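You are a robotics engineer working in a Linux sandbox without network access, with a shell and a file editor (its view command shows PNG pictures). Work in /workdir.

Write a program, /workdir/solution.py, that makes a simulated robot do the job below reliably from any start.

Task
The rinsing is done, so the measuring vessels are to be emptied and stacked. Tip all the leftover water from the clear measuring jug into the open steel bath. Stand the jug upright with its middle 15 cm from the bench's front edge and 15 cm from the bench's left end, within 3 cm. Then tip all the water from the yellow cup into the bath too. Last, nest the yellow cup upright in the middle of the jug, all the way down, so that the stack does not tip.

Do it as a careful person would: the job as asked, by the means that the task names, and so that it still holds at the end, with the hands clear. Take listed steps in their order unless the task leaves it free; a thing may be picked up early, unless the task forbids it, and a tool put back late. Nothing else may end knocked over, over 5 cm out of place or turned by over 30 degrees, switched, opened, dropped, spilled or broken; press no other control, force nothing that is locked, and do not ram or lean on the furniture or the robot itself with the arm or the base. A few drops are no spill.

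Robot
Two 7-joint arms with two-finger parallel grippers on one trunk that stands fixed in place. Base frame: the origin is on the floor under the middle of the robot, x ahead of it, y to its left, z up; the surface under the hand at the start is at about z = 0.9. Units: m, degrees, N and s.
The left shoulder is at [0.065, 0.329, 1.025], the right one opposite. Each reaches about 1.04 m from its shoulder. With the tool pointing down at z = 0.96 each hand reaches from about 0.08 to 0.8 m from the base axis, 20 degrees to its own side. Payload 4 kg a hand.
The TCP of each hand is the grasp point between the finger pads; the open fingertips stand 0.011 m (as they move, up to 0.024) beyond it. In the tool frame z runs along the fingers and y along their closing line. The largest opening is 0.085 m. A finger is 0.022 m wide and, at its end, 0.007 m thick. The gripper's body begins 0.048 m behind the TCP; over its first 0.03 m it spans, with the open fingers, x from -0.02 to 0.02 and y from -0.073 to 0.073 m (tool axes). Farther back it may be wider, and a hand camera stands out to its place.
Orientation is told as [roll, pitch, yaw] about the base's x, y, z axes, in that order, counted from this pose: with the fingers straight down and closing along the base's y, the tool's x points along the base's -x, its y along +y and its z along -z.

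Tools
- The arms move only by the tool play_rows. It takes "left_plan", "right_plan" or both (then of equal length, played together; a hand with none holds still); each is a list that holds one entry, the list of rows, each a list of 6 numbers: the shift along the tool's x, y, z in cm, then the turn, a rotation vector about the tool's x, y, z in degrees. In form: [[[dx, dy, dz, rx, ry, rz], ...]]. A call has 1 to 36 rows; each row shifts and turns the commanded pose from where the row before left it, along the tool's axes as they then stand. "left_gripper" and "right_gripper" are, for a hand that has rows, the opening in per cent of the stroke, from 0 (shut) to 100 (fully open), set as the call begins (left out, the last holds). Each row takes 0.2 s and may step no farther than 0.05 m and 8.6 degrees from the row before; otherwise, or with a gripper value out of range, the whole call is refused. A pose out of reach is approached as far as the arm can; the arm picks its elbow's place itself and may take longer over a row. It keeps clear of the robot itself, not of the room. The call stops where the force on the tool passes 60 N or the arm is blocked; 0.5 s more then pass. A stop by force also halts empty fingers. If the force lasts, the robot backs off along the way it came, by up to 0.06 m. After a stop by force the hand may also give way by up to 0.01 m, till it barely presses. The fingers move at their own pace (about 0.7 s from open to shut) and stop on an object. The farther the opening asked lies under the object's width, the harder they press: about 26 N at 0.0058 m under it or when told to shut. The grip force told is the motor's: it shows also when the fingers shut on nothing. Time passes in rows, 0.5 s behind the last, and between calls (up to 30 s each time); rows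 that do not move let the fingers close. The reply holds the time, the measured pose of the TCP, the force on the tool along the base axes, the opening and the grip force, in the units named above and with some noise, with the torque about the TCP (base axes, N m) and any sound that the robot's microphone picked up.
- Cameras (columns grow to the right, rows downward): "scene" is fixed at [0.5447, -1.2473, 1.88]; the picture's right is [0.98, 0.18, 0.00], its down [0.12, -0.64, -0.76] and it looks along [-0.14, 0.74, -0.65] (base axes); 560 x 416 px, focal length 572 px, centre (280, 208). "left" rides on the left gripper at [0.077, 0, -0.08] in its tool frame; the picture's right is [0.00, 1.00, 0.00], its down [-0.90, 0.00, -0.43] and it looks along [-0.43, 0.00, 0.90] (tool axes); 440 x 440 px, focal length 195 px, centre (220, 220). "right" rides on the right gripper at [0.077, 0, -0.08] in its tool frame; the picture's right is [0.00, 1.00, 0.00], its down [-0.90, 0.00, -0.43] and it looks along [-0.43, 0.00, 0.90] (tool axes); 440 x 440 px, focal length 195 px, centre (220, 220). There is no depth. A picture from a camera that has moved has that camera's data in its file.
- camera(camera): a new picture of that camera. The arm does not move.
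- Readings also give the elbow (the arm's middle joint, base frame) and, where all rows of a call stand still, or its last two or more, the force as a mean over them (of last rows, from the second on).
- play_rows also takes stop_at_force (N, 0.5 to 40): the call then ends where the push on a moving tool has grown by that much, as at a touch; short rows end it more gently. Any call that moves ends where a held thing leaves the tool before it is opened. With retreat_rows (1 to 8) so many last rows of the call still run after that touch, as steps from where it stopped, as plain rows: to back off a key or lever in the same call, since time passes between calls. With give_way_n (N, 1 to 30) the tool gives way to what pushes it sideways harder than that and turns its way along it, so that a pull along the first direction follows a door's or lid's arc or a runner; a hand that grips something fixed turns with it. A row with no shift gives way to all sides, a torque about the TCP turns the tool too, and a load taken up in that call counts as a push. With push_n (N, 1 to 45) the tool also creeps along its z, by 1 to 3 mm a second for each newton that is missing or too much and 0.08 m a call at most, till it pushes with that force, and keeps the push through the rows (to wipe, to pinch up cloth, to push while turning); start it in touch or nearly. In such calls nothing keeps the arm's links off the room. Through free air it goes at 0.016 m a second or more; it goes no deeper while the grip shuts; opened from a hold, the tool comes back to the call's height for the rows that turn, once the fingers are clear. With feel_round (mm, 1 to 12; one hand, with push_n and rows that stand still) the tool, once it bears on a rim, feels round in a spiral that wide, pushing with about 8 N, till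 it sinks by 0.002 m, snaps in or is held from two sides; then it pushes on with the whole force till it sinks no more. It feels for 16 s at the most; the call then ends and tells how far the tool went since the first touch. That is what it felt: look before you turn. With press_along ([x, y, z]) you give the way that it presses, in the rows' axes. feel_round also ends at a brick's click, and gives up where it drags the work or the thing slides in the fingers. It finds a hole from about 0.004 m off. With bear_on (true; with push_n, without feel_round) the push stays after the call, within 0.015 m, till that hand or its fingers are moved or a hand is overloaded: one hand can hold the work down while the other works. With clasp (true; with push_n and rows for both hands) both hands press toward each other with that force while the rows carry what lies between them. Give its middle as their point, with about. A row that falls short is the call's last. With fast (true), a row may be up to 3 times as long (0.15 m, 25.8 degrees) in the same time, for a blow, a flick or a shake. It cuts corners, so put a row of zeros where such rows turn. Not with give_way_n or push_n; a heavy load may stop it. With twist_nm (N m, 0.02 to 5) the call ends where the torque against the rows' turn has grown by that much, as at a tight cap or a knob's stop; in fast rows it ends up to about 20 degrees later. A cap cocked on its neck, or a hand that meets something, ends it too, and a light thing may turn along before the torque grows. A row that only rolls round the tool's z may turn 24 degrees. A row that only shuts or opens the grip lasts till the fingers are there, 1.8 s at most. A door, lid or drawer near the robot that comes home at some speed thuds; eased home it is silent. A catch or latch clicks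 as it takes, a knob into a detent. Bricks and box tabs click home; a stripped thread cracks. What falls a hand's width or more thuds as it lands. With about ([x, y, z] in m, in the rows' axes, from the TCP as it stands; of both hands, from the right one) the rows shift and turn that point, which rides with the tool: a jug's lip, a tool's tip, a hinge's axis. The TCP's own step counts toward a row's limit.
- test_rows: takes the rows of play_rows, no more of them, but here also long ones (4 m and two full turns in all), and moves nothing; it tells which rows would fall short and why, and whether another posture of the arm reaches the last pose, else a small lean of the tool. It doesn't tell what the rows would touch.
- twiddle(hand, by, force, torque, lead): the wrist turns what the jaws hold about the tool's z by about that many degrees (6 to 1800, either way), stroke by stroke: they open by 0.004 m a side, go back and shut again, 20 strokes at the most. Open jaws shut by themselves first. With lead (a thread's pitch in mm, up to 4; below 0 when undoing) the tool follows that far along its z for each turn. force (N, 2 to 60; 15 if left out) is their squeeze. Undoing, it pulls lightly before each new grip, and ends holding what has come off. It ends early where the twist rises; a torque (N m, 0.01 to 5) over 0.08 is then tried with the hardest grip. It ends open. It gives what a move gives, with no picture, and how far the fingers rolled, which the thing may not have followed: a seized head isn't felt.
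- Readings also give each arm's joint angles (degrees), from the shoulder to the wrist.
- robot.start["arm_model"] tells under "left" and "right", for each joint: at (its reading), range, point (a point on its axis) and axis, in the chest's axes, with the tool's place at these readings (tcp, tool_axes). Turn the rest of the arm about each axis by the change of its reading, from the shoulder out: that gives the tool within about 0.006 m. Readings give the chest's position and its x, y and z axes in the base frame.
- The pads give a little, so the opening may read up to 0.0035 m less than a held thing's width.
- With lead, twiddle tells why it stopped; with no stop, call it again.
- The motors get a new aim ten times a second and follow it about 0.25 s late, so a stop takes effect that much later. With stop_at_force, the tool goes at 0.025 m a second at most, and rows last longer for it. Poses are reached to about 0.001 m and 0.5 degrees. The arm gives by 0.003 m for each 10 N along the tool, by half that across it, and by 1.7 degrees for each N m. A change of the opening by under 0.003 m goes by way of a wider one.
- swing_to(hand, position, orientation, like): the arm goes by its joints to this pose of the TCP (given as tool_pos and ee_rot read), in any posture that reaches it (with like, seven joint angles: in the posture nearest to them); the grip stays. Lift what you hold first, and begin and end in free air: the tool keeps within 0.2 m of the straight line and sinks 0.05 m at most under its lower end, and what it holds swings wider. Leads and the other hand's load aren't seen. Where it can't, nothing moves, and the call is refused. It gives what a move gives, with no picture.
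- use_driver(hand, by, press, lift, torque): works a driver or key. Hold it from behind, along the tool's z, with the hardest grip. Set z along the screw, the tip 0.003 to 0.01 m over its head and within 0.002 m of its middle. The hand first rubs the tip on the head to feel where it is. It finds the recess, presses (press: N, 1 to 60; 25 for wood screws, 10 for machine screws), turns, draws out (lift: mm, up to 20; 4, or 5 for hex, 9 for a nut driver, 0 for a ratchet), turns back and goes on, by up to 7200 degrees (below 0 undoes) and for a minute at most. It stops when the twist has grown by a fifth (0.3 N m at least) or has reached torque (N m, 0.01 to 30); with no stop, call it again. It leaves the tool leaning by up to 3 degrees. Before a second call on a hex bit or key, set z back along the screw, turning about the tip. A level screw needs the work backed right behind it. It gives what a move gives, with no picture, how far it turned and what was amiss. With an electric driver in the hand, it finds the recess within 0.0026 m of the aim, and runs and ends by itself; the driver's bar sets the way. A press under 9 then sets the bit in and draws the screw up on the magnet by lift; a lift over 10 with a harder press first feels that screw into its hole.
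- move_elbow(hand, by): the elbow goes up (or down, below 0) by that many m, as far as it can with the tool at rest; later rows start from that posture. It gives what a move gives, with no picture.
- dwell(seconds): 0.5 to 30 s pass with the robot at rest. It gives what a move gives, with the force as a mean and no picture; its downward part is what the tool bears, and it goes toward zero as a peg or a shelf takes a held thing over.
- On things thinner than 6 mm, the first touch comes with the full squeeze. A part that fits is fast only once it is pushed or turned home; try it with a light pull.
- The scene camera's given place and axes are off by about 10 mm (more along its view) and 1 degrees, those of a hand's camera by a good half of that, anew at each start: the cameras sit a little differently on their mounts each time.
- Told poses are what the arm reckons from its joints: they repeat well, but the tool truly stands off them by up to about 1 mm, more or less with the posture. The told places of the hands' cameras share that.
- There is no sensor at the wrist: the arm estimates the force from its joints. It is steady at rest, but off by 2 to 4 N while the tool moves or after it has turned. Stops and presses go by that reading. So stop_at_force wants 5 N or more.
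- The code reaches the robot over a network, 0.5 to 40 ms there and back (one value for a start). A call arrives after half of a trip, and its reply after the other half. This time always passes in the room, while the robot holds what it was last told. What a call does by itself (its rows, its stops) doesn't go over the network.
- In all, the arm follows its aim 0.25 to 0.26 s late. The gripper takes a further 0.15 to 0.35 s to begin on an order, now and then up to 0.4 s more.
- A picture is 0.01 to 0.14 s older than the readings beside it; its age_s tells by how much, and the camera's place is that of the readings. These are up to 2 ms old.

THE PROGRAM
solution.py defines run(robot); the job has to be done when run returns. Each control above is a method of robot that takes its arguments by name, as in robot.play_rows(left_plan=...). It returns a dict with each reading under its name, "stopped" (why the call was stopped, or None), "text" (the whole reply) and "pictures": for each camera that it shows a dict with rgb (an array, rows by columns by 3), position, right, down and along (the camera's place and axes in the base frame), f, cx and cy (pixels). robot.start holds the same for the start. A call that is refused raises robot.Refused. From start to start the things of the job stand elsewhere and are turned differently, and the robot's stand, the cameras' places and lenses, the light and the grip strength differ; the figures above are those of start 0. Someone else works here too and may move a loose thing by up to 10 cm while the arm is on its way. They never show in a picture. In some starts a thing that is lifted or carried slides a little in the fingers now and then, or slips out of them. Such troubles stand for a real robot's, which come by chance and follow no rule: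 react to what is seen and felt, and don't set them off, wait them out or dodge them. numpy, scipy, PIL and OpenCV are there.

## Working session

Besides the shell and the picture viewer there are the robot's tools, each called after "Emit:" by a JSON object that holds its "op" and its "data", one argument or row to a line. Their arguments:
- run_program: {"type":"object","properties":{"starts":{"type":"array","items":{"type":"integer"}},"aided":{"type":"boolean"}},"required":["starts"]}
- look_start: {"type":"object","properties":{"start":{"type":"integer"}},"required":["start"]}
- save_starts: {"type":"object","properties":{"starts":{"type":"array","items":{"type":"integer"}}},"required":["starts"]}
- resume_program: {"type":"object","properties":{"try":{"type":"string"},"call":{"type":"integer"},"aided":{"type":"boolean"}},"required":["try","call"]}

Start 0 reads:
time_s: 0.0
left_tool_pos: [0.3734, 0.3349, 1.1291]
left_ee_rot: [-0.1, -0.1, -0.1]
left_force: [0.0, 0.0, 0.0]
left_wrist_torque: [0.0, 0.0, 0.0]
left_width: 0.0852
left_grasp_force: 0.0
left_joint angles: [101.2, -24.2, 72.0, 92.9, 23.0, 94.5, 151.2]
left_elbow: [0.102, 0.492, 1.4109]
right_tool_pos: [0.374, -0.3351, 1.1292]
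right_ee_rot: [0.0, -0.1, 0.1]
right_force: [0.0, 0.0, 0.0]
right_wrist_torque: [0.0, 0.0, 0.0]
right_width: 0.0852
right_grasp_force: 0.0
right_joint angles: [-107.8, -18.2, -79.9, 89.8, -17.9, 93.2, -152.5]
right_elbow: [0.092, -0.1959, 1.4231]
chest position: [-0.0, -0.0001, 1.0248]
chest axes: [[1.0, 0.0, 0.0], [0.0, 1.0, 0.0], [0.0, 0.0, 1.0]]
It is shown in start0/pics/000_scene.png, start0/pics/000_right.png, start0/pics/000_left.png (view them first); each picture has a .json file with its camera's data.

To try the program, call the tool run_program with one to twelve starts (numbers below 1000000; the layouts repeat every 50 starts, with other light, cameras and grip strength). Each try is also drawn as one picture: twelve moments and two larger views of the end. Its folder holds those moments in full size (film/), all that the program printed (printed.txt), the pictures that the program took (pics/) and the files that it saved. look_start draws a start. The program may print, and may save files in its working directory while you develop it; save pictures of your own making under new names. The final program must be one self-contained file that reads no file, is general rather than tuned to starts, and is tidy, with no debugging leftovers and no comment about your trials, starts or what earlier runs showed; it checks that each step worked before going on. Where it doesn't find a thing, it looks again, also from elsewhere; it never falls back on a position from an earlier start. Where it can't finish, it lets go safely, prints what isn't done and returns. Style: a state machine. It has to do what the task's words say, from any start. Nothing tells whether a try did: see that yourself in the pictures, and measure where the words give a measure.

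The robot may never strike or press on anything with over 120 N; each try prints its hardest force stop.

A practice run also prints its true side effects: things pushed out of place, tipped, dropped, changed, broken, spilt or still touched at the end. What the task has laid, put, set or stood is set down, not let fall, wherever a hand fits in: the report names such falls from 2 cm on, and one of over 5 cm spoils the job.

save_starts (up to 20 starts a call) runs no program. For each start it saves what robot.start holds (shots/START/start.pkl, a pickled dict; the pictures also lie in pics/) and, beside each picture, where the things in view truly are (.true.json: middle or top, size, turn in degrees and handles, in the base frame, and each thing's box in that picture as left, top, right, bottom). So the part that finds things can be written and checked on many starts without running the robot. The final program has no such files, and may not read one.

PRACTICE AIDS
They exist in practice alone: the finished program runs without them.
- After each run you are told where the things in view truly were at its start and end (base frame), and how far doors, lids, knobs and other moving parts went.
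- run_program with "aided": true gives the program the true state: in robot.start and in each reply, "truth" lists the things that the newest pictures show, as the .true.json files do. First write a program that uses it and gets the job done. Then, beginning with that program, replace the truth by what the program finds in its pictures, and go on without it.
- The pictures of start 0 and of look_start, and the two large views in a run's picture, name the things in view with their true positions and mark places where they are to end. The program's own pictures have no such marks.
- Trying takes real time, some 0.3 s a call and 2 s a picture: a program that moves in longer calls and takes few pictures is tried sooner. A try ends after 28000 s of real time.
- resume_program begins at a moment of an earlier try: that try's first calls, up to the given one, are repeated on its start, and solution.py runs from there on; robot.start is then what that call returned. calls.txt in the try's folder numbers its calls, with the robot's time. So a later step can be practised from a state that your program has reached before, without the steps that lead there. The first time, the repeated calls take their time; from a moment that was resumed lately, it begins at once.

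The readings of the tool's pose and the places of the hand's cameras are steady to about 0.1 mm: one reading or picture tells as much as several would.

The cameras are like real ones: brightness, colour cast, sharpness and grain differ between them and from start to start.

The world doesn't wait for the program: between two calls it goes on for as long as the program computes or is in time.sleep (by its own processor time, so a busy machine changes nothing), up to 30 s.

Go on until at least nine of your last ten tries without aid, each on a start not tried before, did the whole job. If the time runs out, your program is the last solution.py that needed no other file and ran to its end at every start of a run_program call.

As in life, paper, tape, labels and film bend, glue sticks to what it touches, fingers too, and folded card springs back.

```bash
cd /workdir; ls -laR . | head -50; cat start0/pics/*.json; nproc; python3 -c "import cv2, scipy, numpy; print(cv2.__version__, scipy.__version__, numpy.__version__)"; python3 --version
```

```text
.:
total 16
drwxr-xr-x  4 agent agent 4096 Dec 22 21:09 .
drwxr-xr-x 22 root  root  4096 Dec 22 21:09 ..
drwxr-xr-x  2 agent agent 4096 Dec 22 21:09 pics
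drwxr-xr-x  3 agent agent 4096 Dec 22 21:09 start0

./pics:
total 8
drwxr-xr-x 2 agent agent 4096 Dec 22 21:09 .
drwxr-xr-x 4 agent agent 4096 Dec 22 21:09 ..

./start0:
total 12
drwxr-xr-x 3 agent agent 4096 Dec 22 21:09 .
drwxr-xr-x 4 agent agent 4096 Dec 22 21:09 ..
drwxr-xr-x 2 agent agent 4096 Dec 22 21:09 pics

./start0/pics:
total 828
drwxr-xr-x 2 agent agent   4096 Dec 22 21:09 .
drwxr-xr-x 3 agent agent   4096 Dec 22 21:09 ..
-rw-r--r-- 1 agent agent    193 Jan  1  1970 000_left.json
-rw-r--r-- 1 agent agent 231174 Jan  1  1970 000_left.png
-rw-r--r-- 1 agent agent    198 Jan  1  1970 000_right.json
-rw-r--r-- 1 agent agent 246698 Jan  1  1970 000_right.png
-rw-r--r-- 1 agent agent    196 Jan  1  1970 000_scene.json
-rw-r--r-- 1 agent agent 340321 Jan  1  1970 000_scene.png
{"position": [0.2973, 0.3347, 1.2088], "right": [0.0019, 1.0, -0.0026], "down": [0.9028, -0.0006, 0.43], "along": [0.43, -0.0031, -0.9028], "f": 194.7, "cx": 220.0, "cy": 220.0, "age_s": 0.027}{"position": [0.2974, -0.3353, 1.2089], "right": [-0.0014, 1.0, -0.0018], "down": [0.9025, 0.0021, 0.4307], "along": [0.4307, -0.0011, -0.9025], "f": 194.7, "cx": 220.0, "cy": 220.0, "age_s": 0.023}{"position": [0.5447, -1.2473, 1.88], "right": [0.9838, 0.1792, 0.0], "down": [0.1171, -0.6427, -0.7571], "along": [-0.1357, 0.7448, -0.6533], "f": 571.5, "cx": 280.0, "cy": 208.0, "age_s": 0.104}2
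4.12.0 1.16.1 2.3.5
Python 3.13.15
```

View /workdir/start0/pics/000_scene.png

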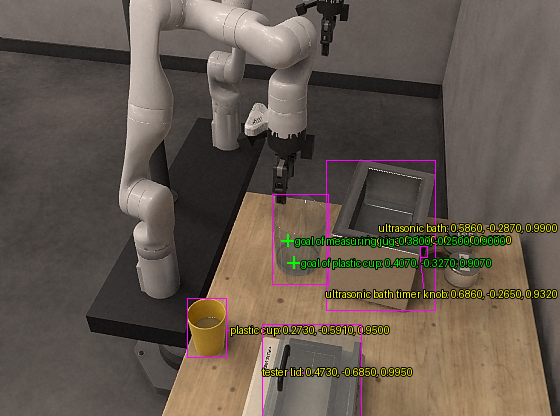

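View /workdir/start0/pics/000_left.png

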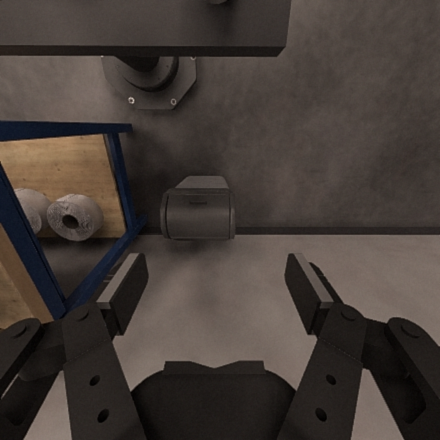

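View /workdir/start0/pics/000_right.png

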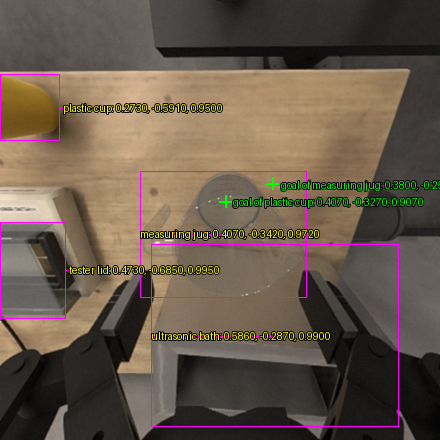

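Emit:
{"op": "save_starts", "data": {
  "starts": [0,1,2,3,4,5,6,7,8,9,10,11,12,13,14,15,16,17,18,19]
}}

```text
shots/0: start.pkl, pics/000_scene.true.json, pics/000_right.true.json, pics/000_left.true.json
shots/1: start.pkl, pics/000_scene.true.json, pics/000_right.true.json, pics/000_left.true.json
shots/2: start.pkl, pics/000_scene.true.json, pics/000_right.true.json, pics/000_left.true.json
shots/3: start.pkl, pics/000_scene.true.json, pics/000_right.true.json, pics/000_left.true.json
shots/4: start.pkl, pics/000_scene.true.json, pics/000_right.true.json, pics/000_left.true.json
shots/5: start.pkl, pics/000_scene.true.json, pics/000_right.true.json, pics/000_left.true.json
shots/6: start.pkl, pics/000_scene.true.json, pics/000_right.true.json, pics/000_left.true.json
shots/7: start.pkl, pics/000_scene.true.json, pics/000_right.true.json, pics/000_left.true.json
shots/8: start.pkl, pics/000_scene.true.json, pics/000_right.true.json, pics/000_left.true.json
shots/9: start.pkl, pics/000_scene.true.json, pics/000_right.true.json, pics/000_left.true.json
shots/10: start.pkl, pics/000_scene.true.json, pics/000_right.true.json, pics/000_left.true.json
shots/11: start.pkl, pics/000_scene.true.json, pics/000_right.true.json, pics/000_left.true.json
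shots/12: start.pkl, pics/000_scene.true.json, pics/000_right.true.json, pics/000_left.true.json
shots/13: start.pkl, pics/000_scene.true.json, pics/000_right.true.json, pics/000_left.true.json
shots/14: start.pkl, pics/000_scene.true.json, pics/000_right.true.json, pics/000_left.true.json
shots/15: start.pkl, pics/000_scene.true.json, pics/000_right.true.json, pics/000_left.true.json
shots/16: start.pkl, pics/000_scene.true.json, pics/000_right.true.json, pics/000_left.true.json
shots/17: start.pkl, pics/000_scene.true.json, pics/000_right.true.json, pics/000_left.true.json
shots/18: start.pkl, pics/000_scene.true.json, pics/000_right.true.json, pics/000_left.true.json
shots/19: start.pkl, pics/000_scene.true.json, pics/000_right.true.json, pics/000_left.true.json
```

```bash
cd /workdir; ls shots/0/pics; cat shots/0/pics/000_scene.true.json; echo; cat shots/0/pics/000_right.true.json; echo; cat shots/0/pics/000_left.true.json; echo; python3 -c "
import pickle
d=pickle.load(open('shots/0/start.pkl','rb'))
for k,v in d.items():
    if k=='pictures':
        for c,p in v.items(): print(c,{a:(b if a!='rgb' else b.shape) for a,b in p.items()})
    else: print(repr(k),':',v)
"
```

```text
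000_left.json
000_left.png
000_left.true.json
000_right.json
000_right.png
000_right.true.json
000_scene.json
000_scene.png
000_scene.true.json
{"time_s": 0.0, "things": [{"name": "measuring jug", "centre": [0.407, -0.342, 0.972], "size": [0.173, 0.12, 0.145], "yaw": -90.0, "tilt": 0, "foot_top_z": [0.9, 1.045], "handles": [[0.407, -0.422, 0.98]], "box": [272, 194, 328, 284]}, {"name": "ultrasonic bath", "centre": [0.586, -0.287, 0.99], "size": [0.27, 0.176, 0.18], "yaw": 83.0, "tilt": 0, "foot_top_z": [0.9, 1.08], "box": [326, 160, 435, 310]}, {"name": "plastic cup", "centre": [0.273, -0.591, 0.95], "size": [0.074, 0.072, 0.1], "yaw": 99.0, "tilt": 0, "foot_top_z": [0.9, 1.0], "box": [187, 298, 226, 357]}, {"name": "ultrasonic bath timer knob", "centre": [0.686, -0.265, 0.932], "handles": [[0.687, -0.265, 0.932]], "moves": "turns", "axis": [-0.99, 0.12, 0.0], "pivot": [0.678, -0.264, 0.932], "now": 0.0, "shut_open": [0.0, 270.0], "box": [420, 246, 427, 257]}, {"name": "tester lid", "centre": [0.473, -0.685, 0.995], "handles": [[0.44, -0.685, 1.03]], "moves": "turns", "axis": [0.0, 1.0, 0.0], "pivot": [0.565, -0.75, 0.998], "now": -0.0, "shut_open": [0.0, 100.0], "box": [262, 324, 361, 416]}]}
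{"time_s": 0.0, "things": [{"name": "measuring jug", "centre": [0.407, -0.342, 0.972], "size": [0.173, 0.12, 0.145], "yaw": -90.0, "tilt": 0, "foot_top_z": [0.9, 1.045], "handles": [[0.407, -0.422, 0.98]], "box": [140, 171, 306, 297]}, {"name": "ultrasonic bath", "centre": [0.586, -0.287, 0.99], "size": [0.27, 0.176, 0.18], "yaw": 83.0, "tilt": 0, "foot_top_z": [0.9, 1.08], "box": [151, 244, 398, 426]}, {"name": "plastic cup", "centre": [0.273, -0.591, 0.95], "size": [0.074, 0.072, 0.1], "yaw": 99.0, "tilt": 0, "foot_top_z": [0.9, 1.0], "box": [0, 74, 59, 140]}, {"name": "ultrasonic bath timer knob", "centre": [0.686, -0.265, 0.932], "handles": [[0.687, -0.265, 0.932]], "moves": "turns", "axis": [-0.99, 0.12, 0.0], "pivot": [0.678, -0.264, 0.932], "now": 0.0, "shut_open": [0.0, 270.0]}, {"name": "tester lid", "centre": [0.473, -0.685, 0.995], "handles": [[0.44, -0.685, 1.03]], "moves": "turns", "axis": [0.0, 1.0, 0.0], "pivot": [0.565, -0.75, 0.998], "now": -0.0, "shut_open": [0.0, 100.0], "box": [0, 222, 65, 318]}]}
{"time_s": 0.0, "things": [{"name": "measuring jug", "centre": [0.407, -0.342, 0.972], "size": [0.173, 0.12, 0.145], "yaw": -90.0, "tilt": 0, "foot_top_z": [0.9, 1.045], "handles": [[0.407, -0.422, 0.98]]}, {"name": "ultrasonic bath", "centre": [0.586, -0.287, 0.99], "size": [0.27, 0.176, 0.18], "yaw": 83.0, "tilt": 0, "foot_top_z": [0.9, 1.08]}, {"name": "plastic cup", "centre": [0.273, -0.591, 0.95], "size": [0.074, 0.072, 0.1], "yaw": 99.0, "tilt": 0, "foot_top_z": [0.9, 1.0]}, {"name": "ultrasonic bath timer knob", "centre": [0.686, -0.265, 0.932], "handles": [[0.687, -0.265, 0.932]], "moves": "turns", "axis": [-0.99, 0.12, 0.0], "pivot": [0.678, -0.264, 0.932], "now": 0.0, "shut_open": [0.0, 270.0]}, {"name": "tester lid", "centre": [0.473, -0.685, 0.995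], "handles": [[0.44, -0.685, 1.03]], "moves": "turns", "axis": [0.0, 1.0, 0.0], "pivot": [0.565, -0.75, 0.998], "now": -0.0, "shut_open": [0.0, 100.0]}]}
'stopped' : None
'text' : time_s: 0.0
left_tool_pos: [0.3734, 0.3349, 1.1291]
left_ee_rot: [-0.1, -0.1, -0.1]
left_force: [0.0, 0.0, 0.0]
left_wrist_torque: [0.0, 0.0, 0.0]
left_width: 0.0852
left_grasp_force: 0.0
left_joint angles: [101.2, -24.2, 72.0, 92.9, 23.0, 94.5, 151.2]
left_elbow: [0.102, 0.492, 1.4109]
right_tool_pos: [0.374, -0.3351, 1.1292]
right_ee_rot: [0.0, -0.1, 0.1]
right_force: [0.0, 0.0, 0.0]
right_wrist_torque: [0.0, 0.0, 0.0]
right_width: 0.0852
right_grasp_force: 0.0
right_joint angles: [-107.8, -18.2, -79.9, 89.8, -17.9, 93.2, -152.5]
right_elbow: [0.092, -0.1959, 1.4231]
chest position: [-0.0, -0.0001, 1.0248]
chest axes: [[1.0, 0.0, 0.0], [0.0, 1.0, 0.0], [0.0, 0.0, 1.0]]
'time_s' : 0.0
'left_tool_pos' : [0.3734, 0.3349, 1.1291]
'left_ee_rot' : [-0.1, -0.1, -0.1]
'left_force' : [0.0, 0.0, 0.0]
'left_wrist_torque' : [0.0, 0.0, 0.0]
'left_width' : 0.0852
'left_grasp_force' : 0.0
'left_joint angles' : [101.2, -24.2, 72.0, 92.9, 23.0, 94.5, 151.2]
'left_elbow' : [0.102, 0.492, 1.4109]
'right_tool_pos' : [0.374, -0.3351, 1.1292]
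'right_ee_rot' : [0.0, -0.1, 0.1]
'right_force' : [0.0, 0.0, 0.0]
'right_wrist_torque' : [0.0, 0.0, 0.0]
'right_width' : 0.0852
'right_grasp_force' : 0.0
'right_joint angles' : [-107.8, -18.2, -79.9, 89.8, -17.9, 93.2, -152.5]
'right_elbow' : [0.092, -0.1959, 1.4231]
'chest position' : [-0.0, -0.0001, 1.0248]
'chest axes' : [[1.0, 0.0, 0.0], [0.0, 1.0, 0.0], [0.0, 0.0, 1.0]]
scene {'position': array([ 0.5447, -1.2473,  1.88  ]), 'right': array([0.9838, 0.1792, 0.    ]), 'down': array([ 0.1171, -0.6427, -0.7571]), 'along': array([-0.1357,  0.7448, -0.6533]), 'f': 571.5, 'cx': 280.0, 'cy': 208.0, 'age_s': 0.104, 'rgb': (416, 560, 3)}
right {'position': array([ 0.2974, -0.3353,  1.2089]), 'right': array([-0.0014,  1.    , -0.0018]), 'down': array([0.9025, 0.0021, 0.4307]), 'along': array([ 0.4307, -0.0011, -0.9025]), 'f': 194.7, 'cx': 220.0, 'cy': 220.0, 'age_s': 0.023, 'rgb': (440, 440, 3)}
left {'position': array([0.2973, 0.3347, 1.2088]), 'right': array([ 0.0019,  1.    , -0.0026]), 'down': array([ 9.028e-01, -6.000e-04,  4.300e-01]), 'along': array([ 0.43  , -0.0031, -0.9028]), 'f': 194.7, 'cx': 220.0, 'cy': 220.0, 'age_s': 0.027, 'rgb': (440, 440, 3)}
'arm_model' : {'left': {'at': [101.21, -24.23, 71.95, 92.94, 23.03, 94.53, 151.18], 'range': [[-175.0, 175.0], [-126.0, 126.0], [-175.0, 175.0], [2.0, 145.0], [-175.0, 175.0], [-117.0, 117.0], [-175.0, 175.0]], 'point': [[0.06, 0.33, -0.1284], [0.0653, 0.329, 0.0], [0.0883, 0.4124, 0.1918], [0.1021, 0.4921, 0.3862], [0.2809, 0.3866, 0.4054], [0.3733, 0.3354, 0.4139], [0.3733, 0.3351, 0.2464]], 'axis': [[0.0, 0.0, -1.0], [0.9809, -0.1944, 0.0], [0.0798, 0.4026, 0.9119], [0.4724, 0.7902, -0.3903], [0.8725, -0.482, 0.0802], [0.4836, 0.8753, -0.0004], [0.0009, -0.001, -1.0]], 'slides': [False, False, False, False, False, False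, False], 'tcp': [0.3735, 0.3349, 0.1044], 'tool_axes': [[-1.0, 0.0017, -0.0009], [0.0017, 1.0, -0.001], [0.0009, -0.001, -1.0]]}, 'right': {'at': [-107.82, -18.17, -79.86, 89.83, -17.92, 93.21, -152.48], 'range': [[-175.0, 175.0], [-126.0, 126.0], [-175.0, 175.0], [2.0, 145.0], [-175.0, 175.0], [-117.0, 117.0], [-175.0, 175.0]], 'point': [[0.06, -0.33, -0.1284], [0.0549, -0.3284, 0.0], [0.0689, -0.264, 0.1999], [0.0919, -0.1962, 0.3978], [0.2795, -0.2866, 0.4079], [0.3734, -0.3352, 0.414], [0.3738, -0.3351, 0.2465]], 'axis': [[0.0, 0.0, 1.0], [0.952, -0.3061, 0.0], [-0.0954, -0.2968, -0.9502], [0.4538, 0.8366, -0.3069], [-0.8862, 0.4596, -0.0576], [0.4604, 0.8877, 0.0003], [-0.0016, 0.0005, 1.0]], 'slides': [False, False, False, False, False, False, False], 'tcp': [0.374, -0.3352, 0.1045], 'tool_axes': [[-1.0, -0.0019, -0.0016], [-0.0019, 1.0, -0.0005], [0.0016, -0.0005, -1.0]]}}
```

```bash
cd /workdir; mkdir -p my; cat > mont.py <<'E'
import sys,pickle,numpy as np,cv2
def mont(ims,cols):
    h=max(i.shape[0] for i in ims); w=max(i.shape[1] for i in ims)
    rows=(len(ims)+cols-1)//cols
    M=np.zeros((rows*h,cols*w,3),np.uint8)
    for k,i in enumerate(ims): M[k//cols*h:k//cols*h+i.shape[0],k%cols*w:k%cols*w+i.shape[1]]=i
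    return M
if __name__=='__main__':
    cam=sys.argv[1]; a,b=int(sys.argv[2]),int(sys.argv[3])
    ims=[]
    for s in range(a,b):
        d=pickle.load(open(f'shots/{s}/start.pkl','rb'))
        im=np.ascontiguousarray(d['pictures'][cam]['rgb'][:,:,::-1])
        cv2.putText(im,str(s),(5,20),0,0.7,(0,255,255),2)
        ims.append(im)
    cv2.imwrite(f'my/m_{cam}_{a}.png',mont(ims,3))
E
python3 mont.py scene 0 9; python3 mont.py scene 9 18
```

```text
(no output)
```

View /workdir/my/m_scene_0.png

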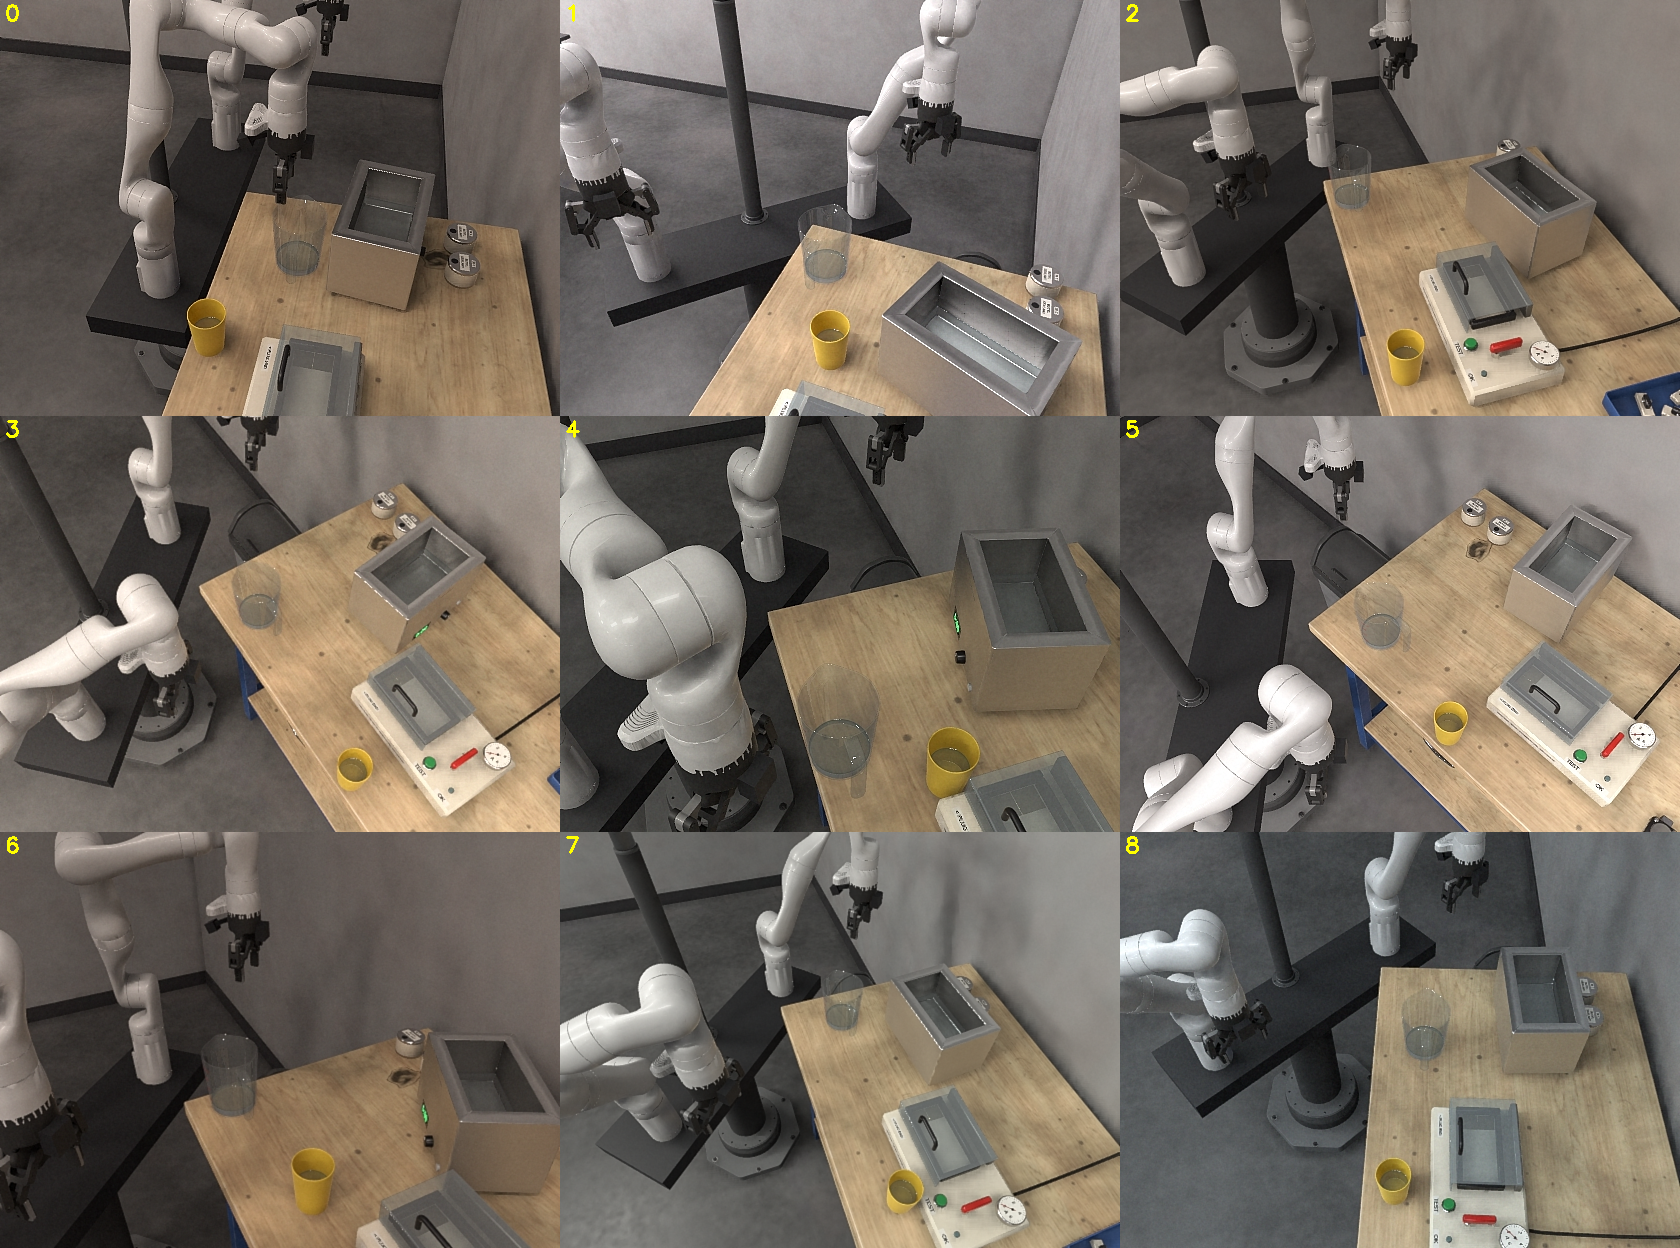

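View /workdir/my/m_scene_9.png

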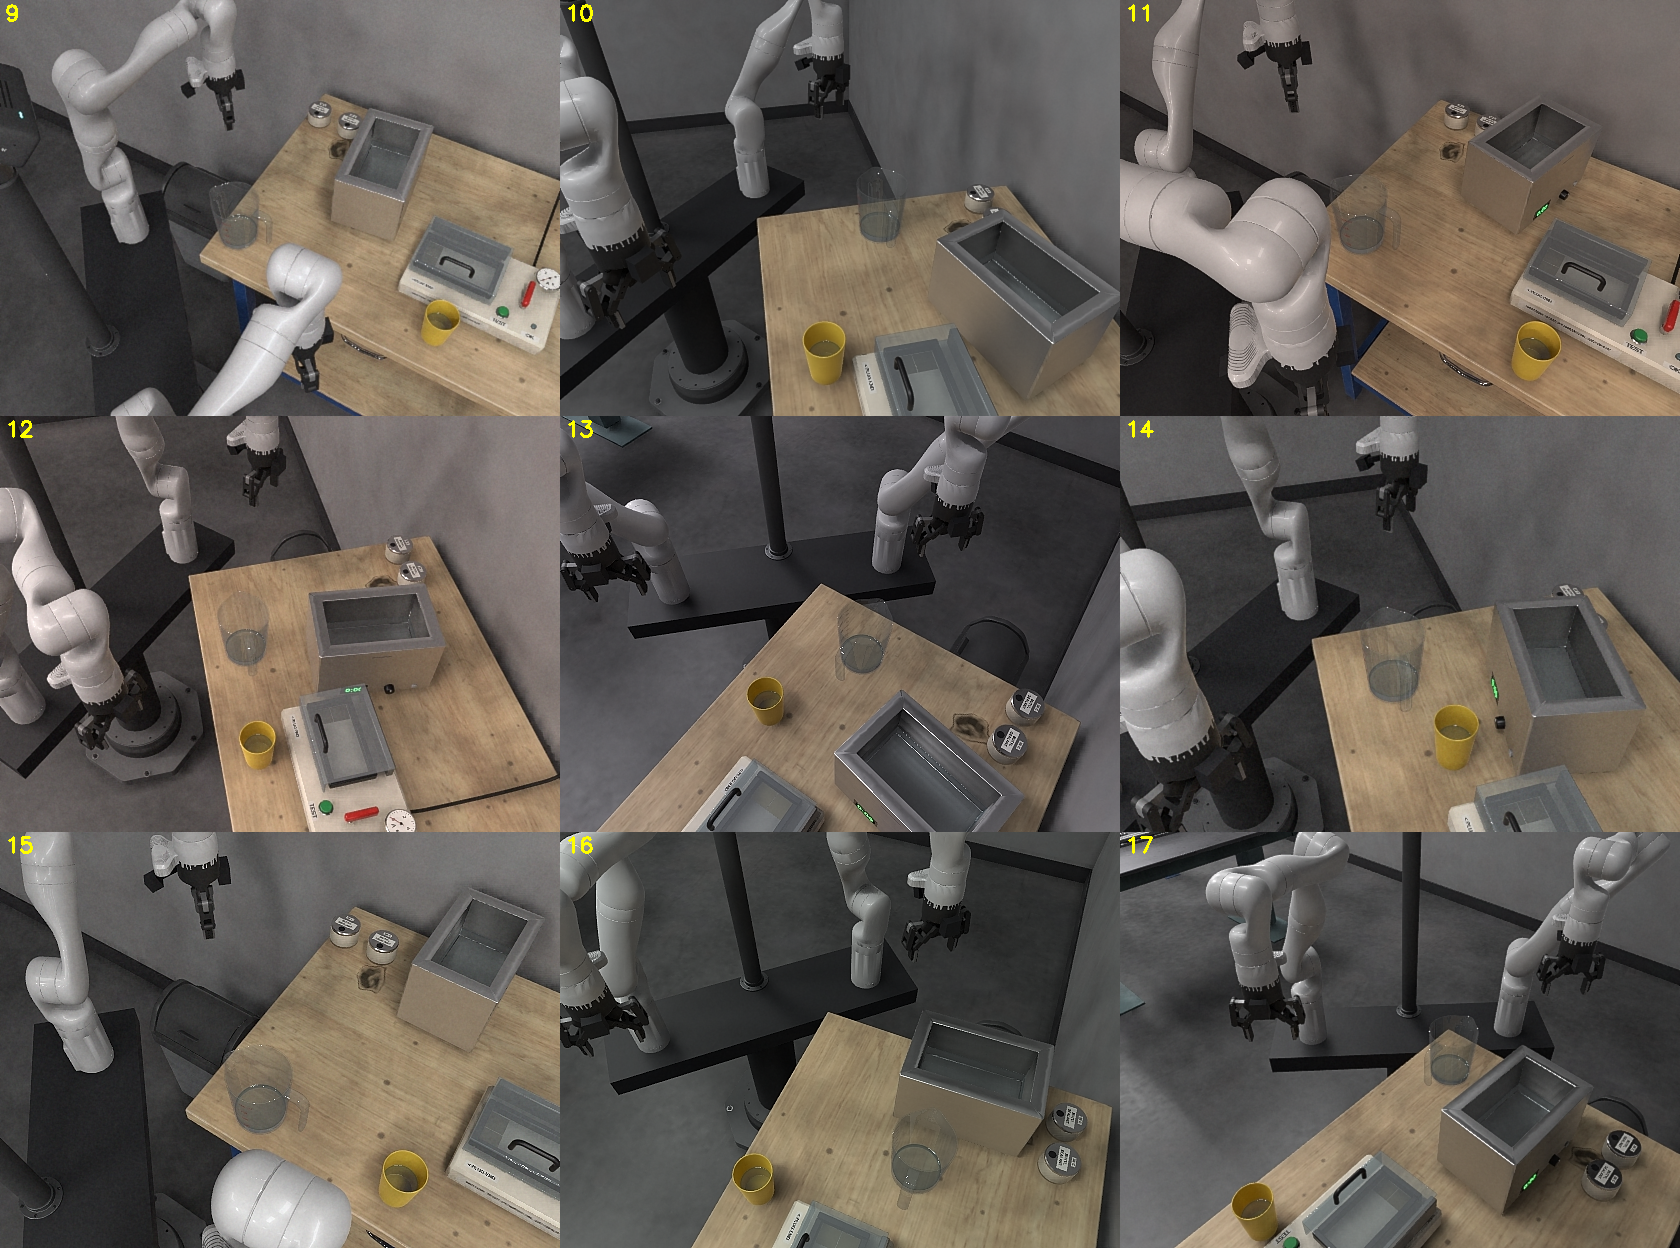

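Emit:
{"op": "save_starts", "data": {
  "starts": [20,21,22,23,24,25,26,27,28,29,30,31,32,33,34,35,36,37,38,39]
}}

```text
shots/20: start.pkl, pics/000_scene.true.json, pics/000_right.true.json, pics/000_left.true.json
shots/21: start.pkl, pics/000_scene.true.json, pics/000_right.true.json, pics/000_left.true.json
shots/22: start.pkl, pics/000_scene.true.json, pics/000_right.true.json, pics/000_left.true.json
shots/23: start.pkl, pics/000_scene.true.json, pics/000_right.true.json, pics/000_left.true.json
shots/24: start.pkl, pics/000_scene.true.json, pics/000_right.true.json, pics/000_left.true.json
shots/25: start.pkl, pics/000_scene.true.json, pics/000_right.true.json, pics/000_left.true.json
shots/26: start.pkl, pics/000_scene.true.json, pics/000_right.true.json, pics/000_left.true.json
shots/27: start.pkl, pics/000_scene.true.json, pics/000_right.true.json, pics/000_left.true.json
shots/28: start.pkl, pics/000_scene.true.json, pics/000_right.true.json, pics/000_left.true.json
shots/29: start.pkl, pics/000_scene.true.json, pics/000_right.true.json, pics/000_left.true.json
shots/30: start.pkl, pics/000_scene.true.json, pics/000_right.true.json, pics/000_left.true.json
shots/31: start.pkl, pics/000_scene.true.json, pics/000_right.true.json, pics/000_left.true.json
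shots/32: start.pkl, pics/000_scene.true.json, pics/000_right.true.json, pics/000_left.true.json
shots/33: start.pkl, pics/000_scene.true.json, pics/000_right.true.json, pics/000_left.true.json
shots/34: start.pkl, pics/000_scene.true.json, pics/000_right.true.json, pics/000_left.true.json
shots/35: start.pkl, pics/000_scene.true.json, pics/000_right.true.json, pics/000_left.true.json
shots/36: start.pkl, pics/000_scene.true.json, pics/000_right.true.json, pics/000_left.true.json
shots/37: start.pkl, pics/000_scene.true.json, pics/000_right.true.json, pics/000_left.true.json
shots/38: start.pkl, pics/000_scene.true.json, pics/000_right.true.json, pics/000_left.true.json
shots/39: start.pkl, pics/000_scene.true.json, pics/000_right.true.json, pics/000_left.true.json
```

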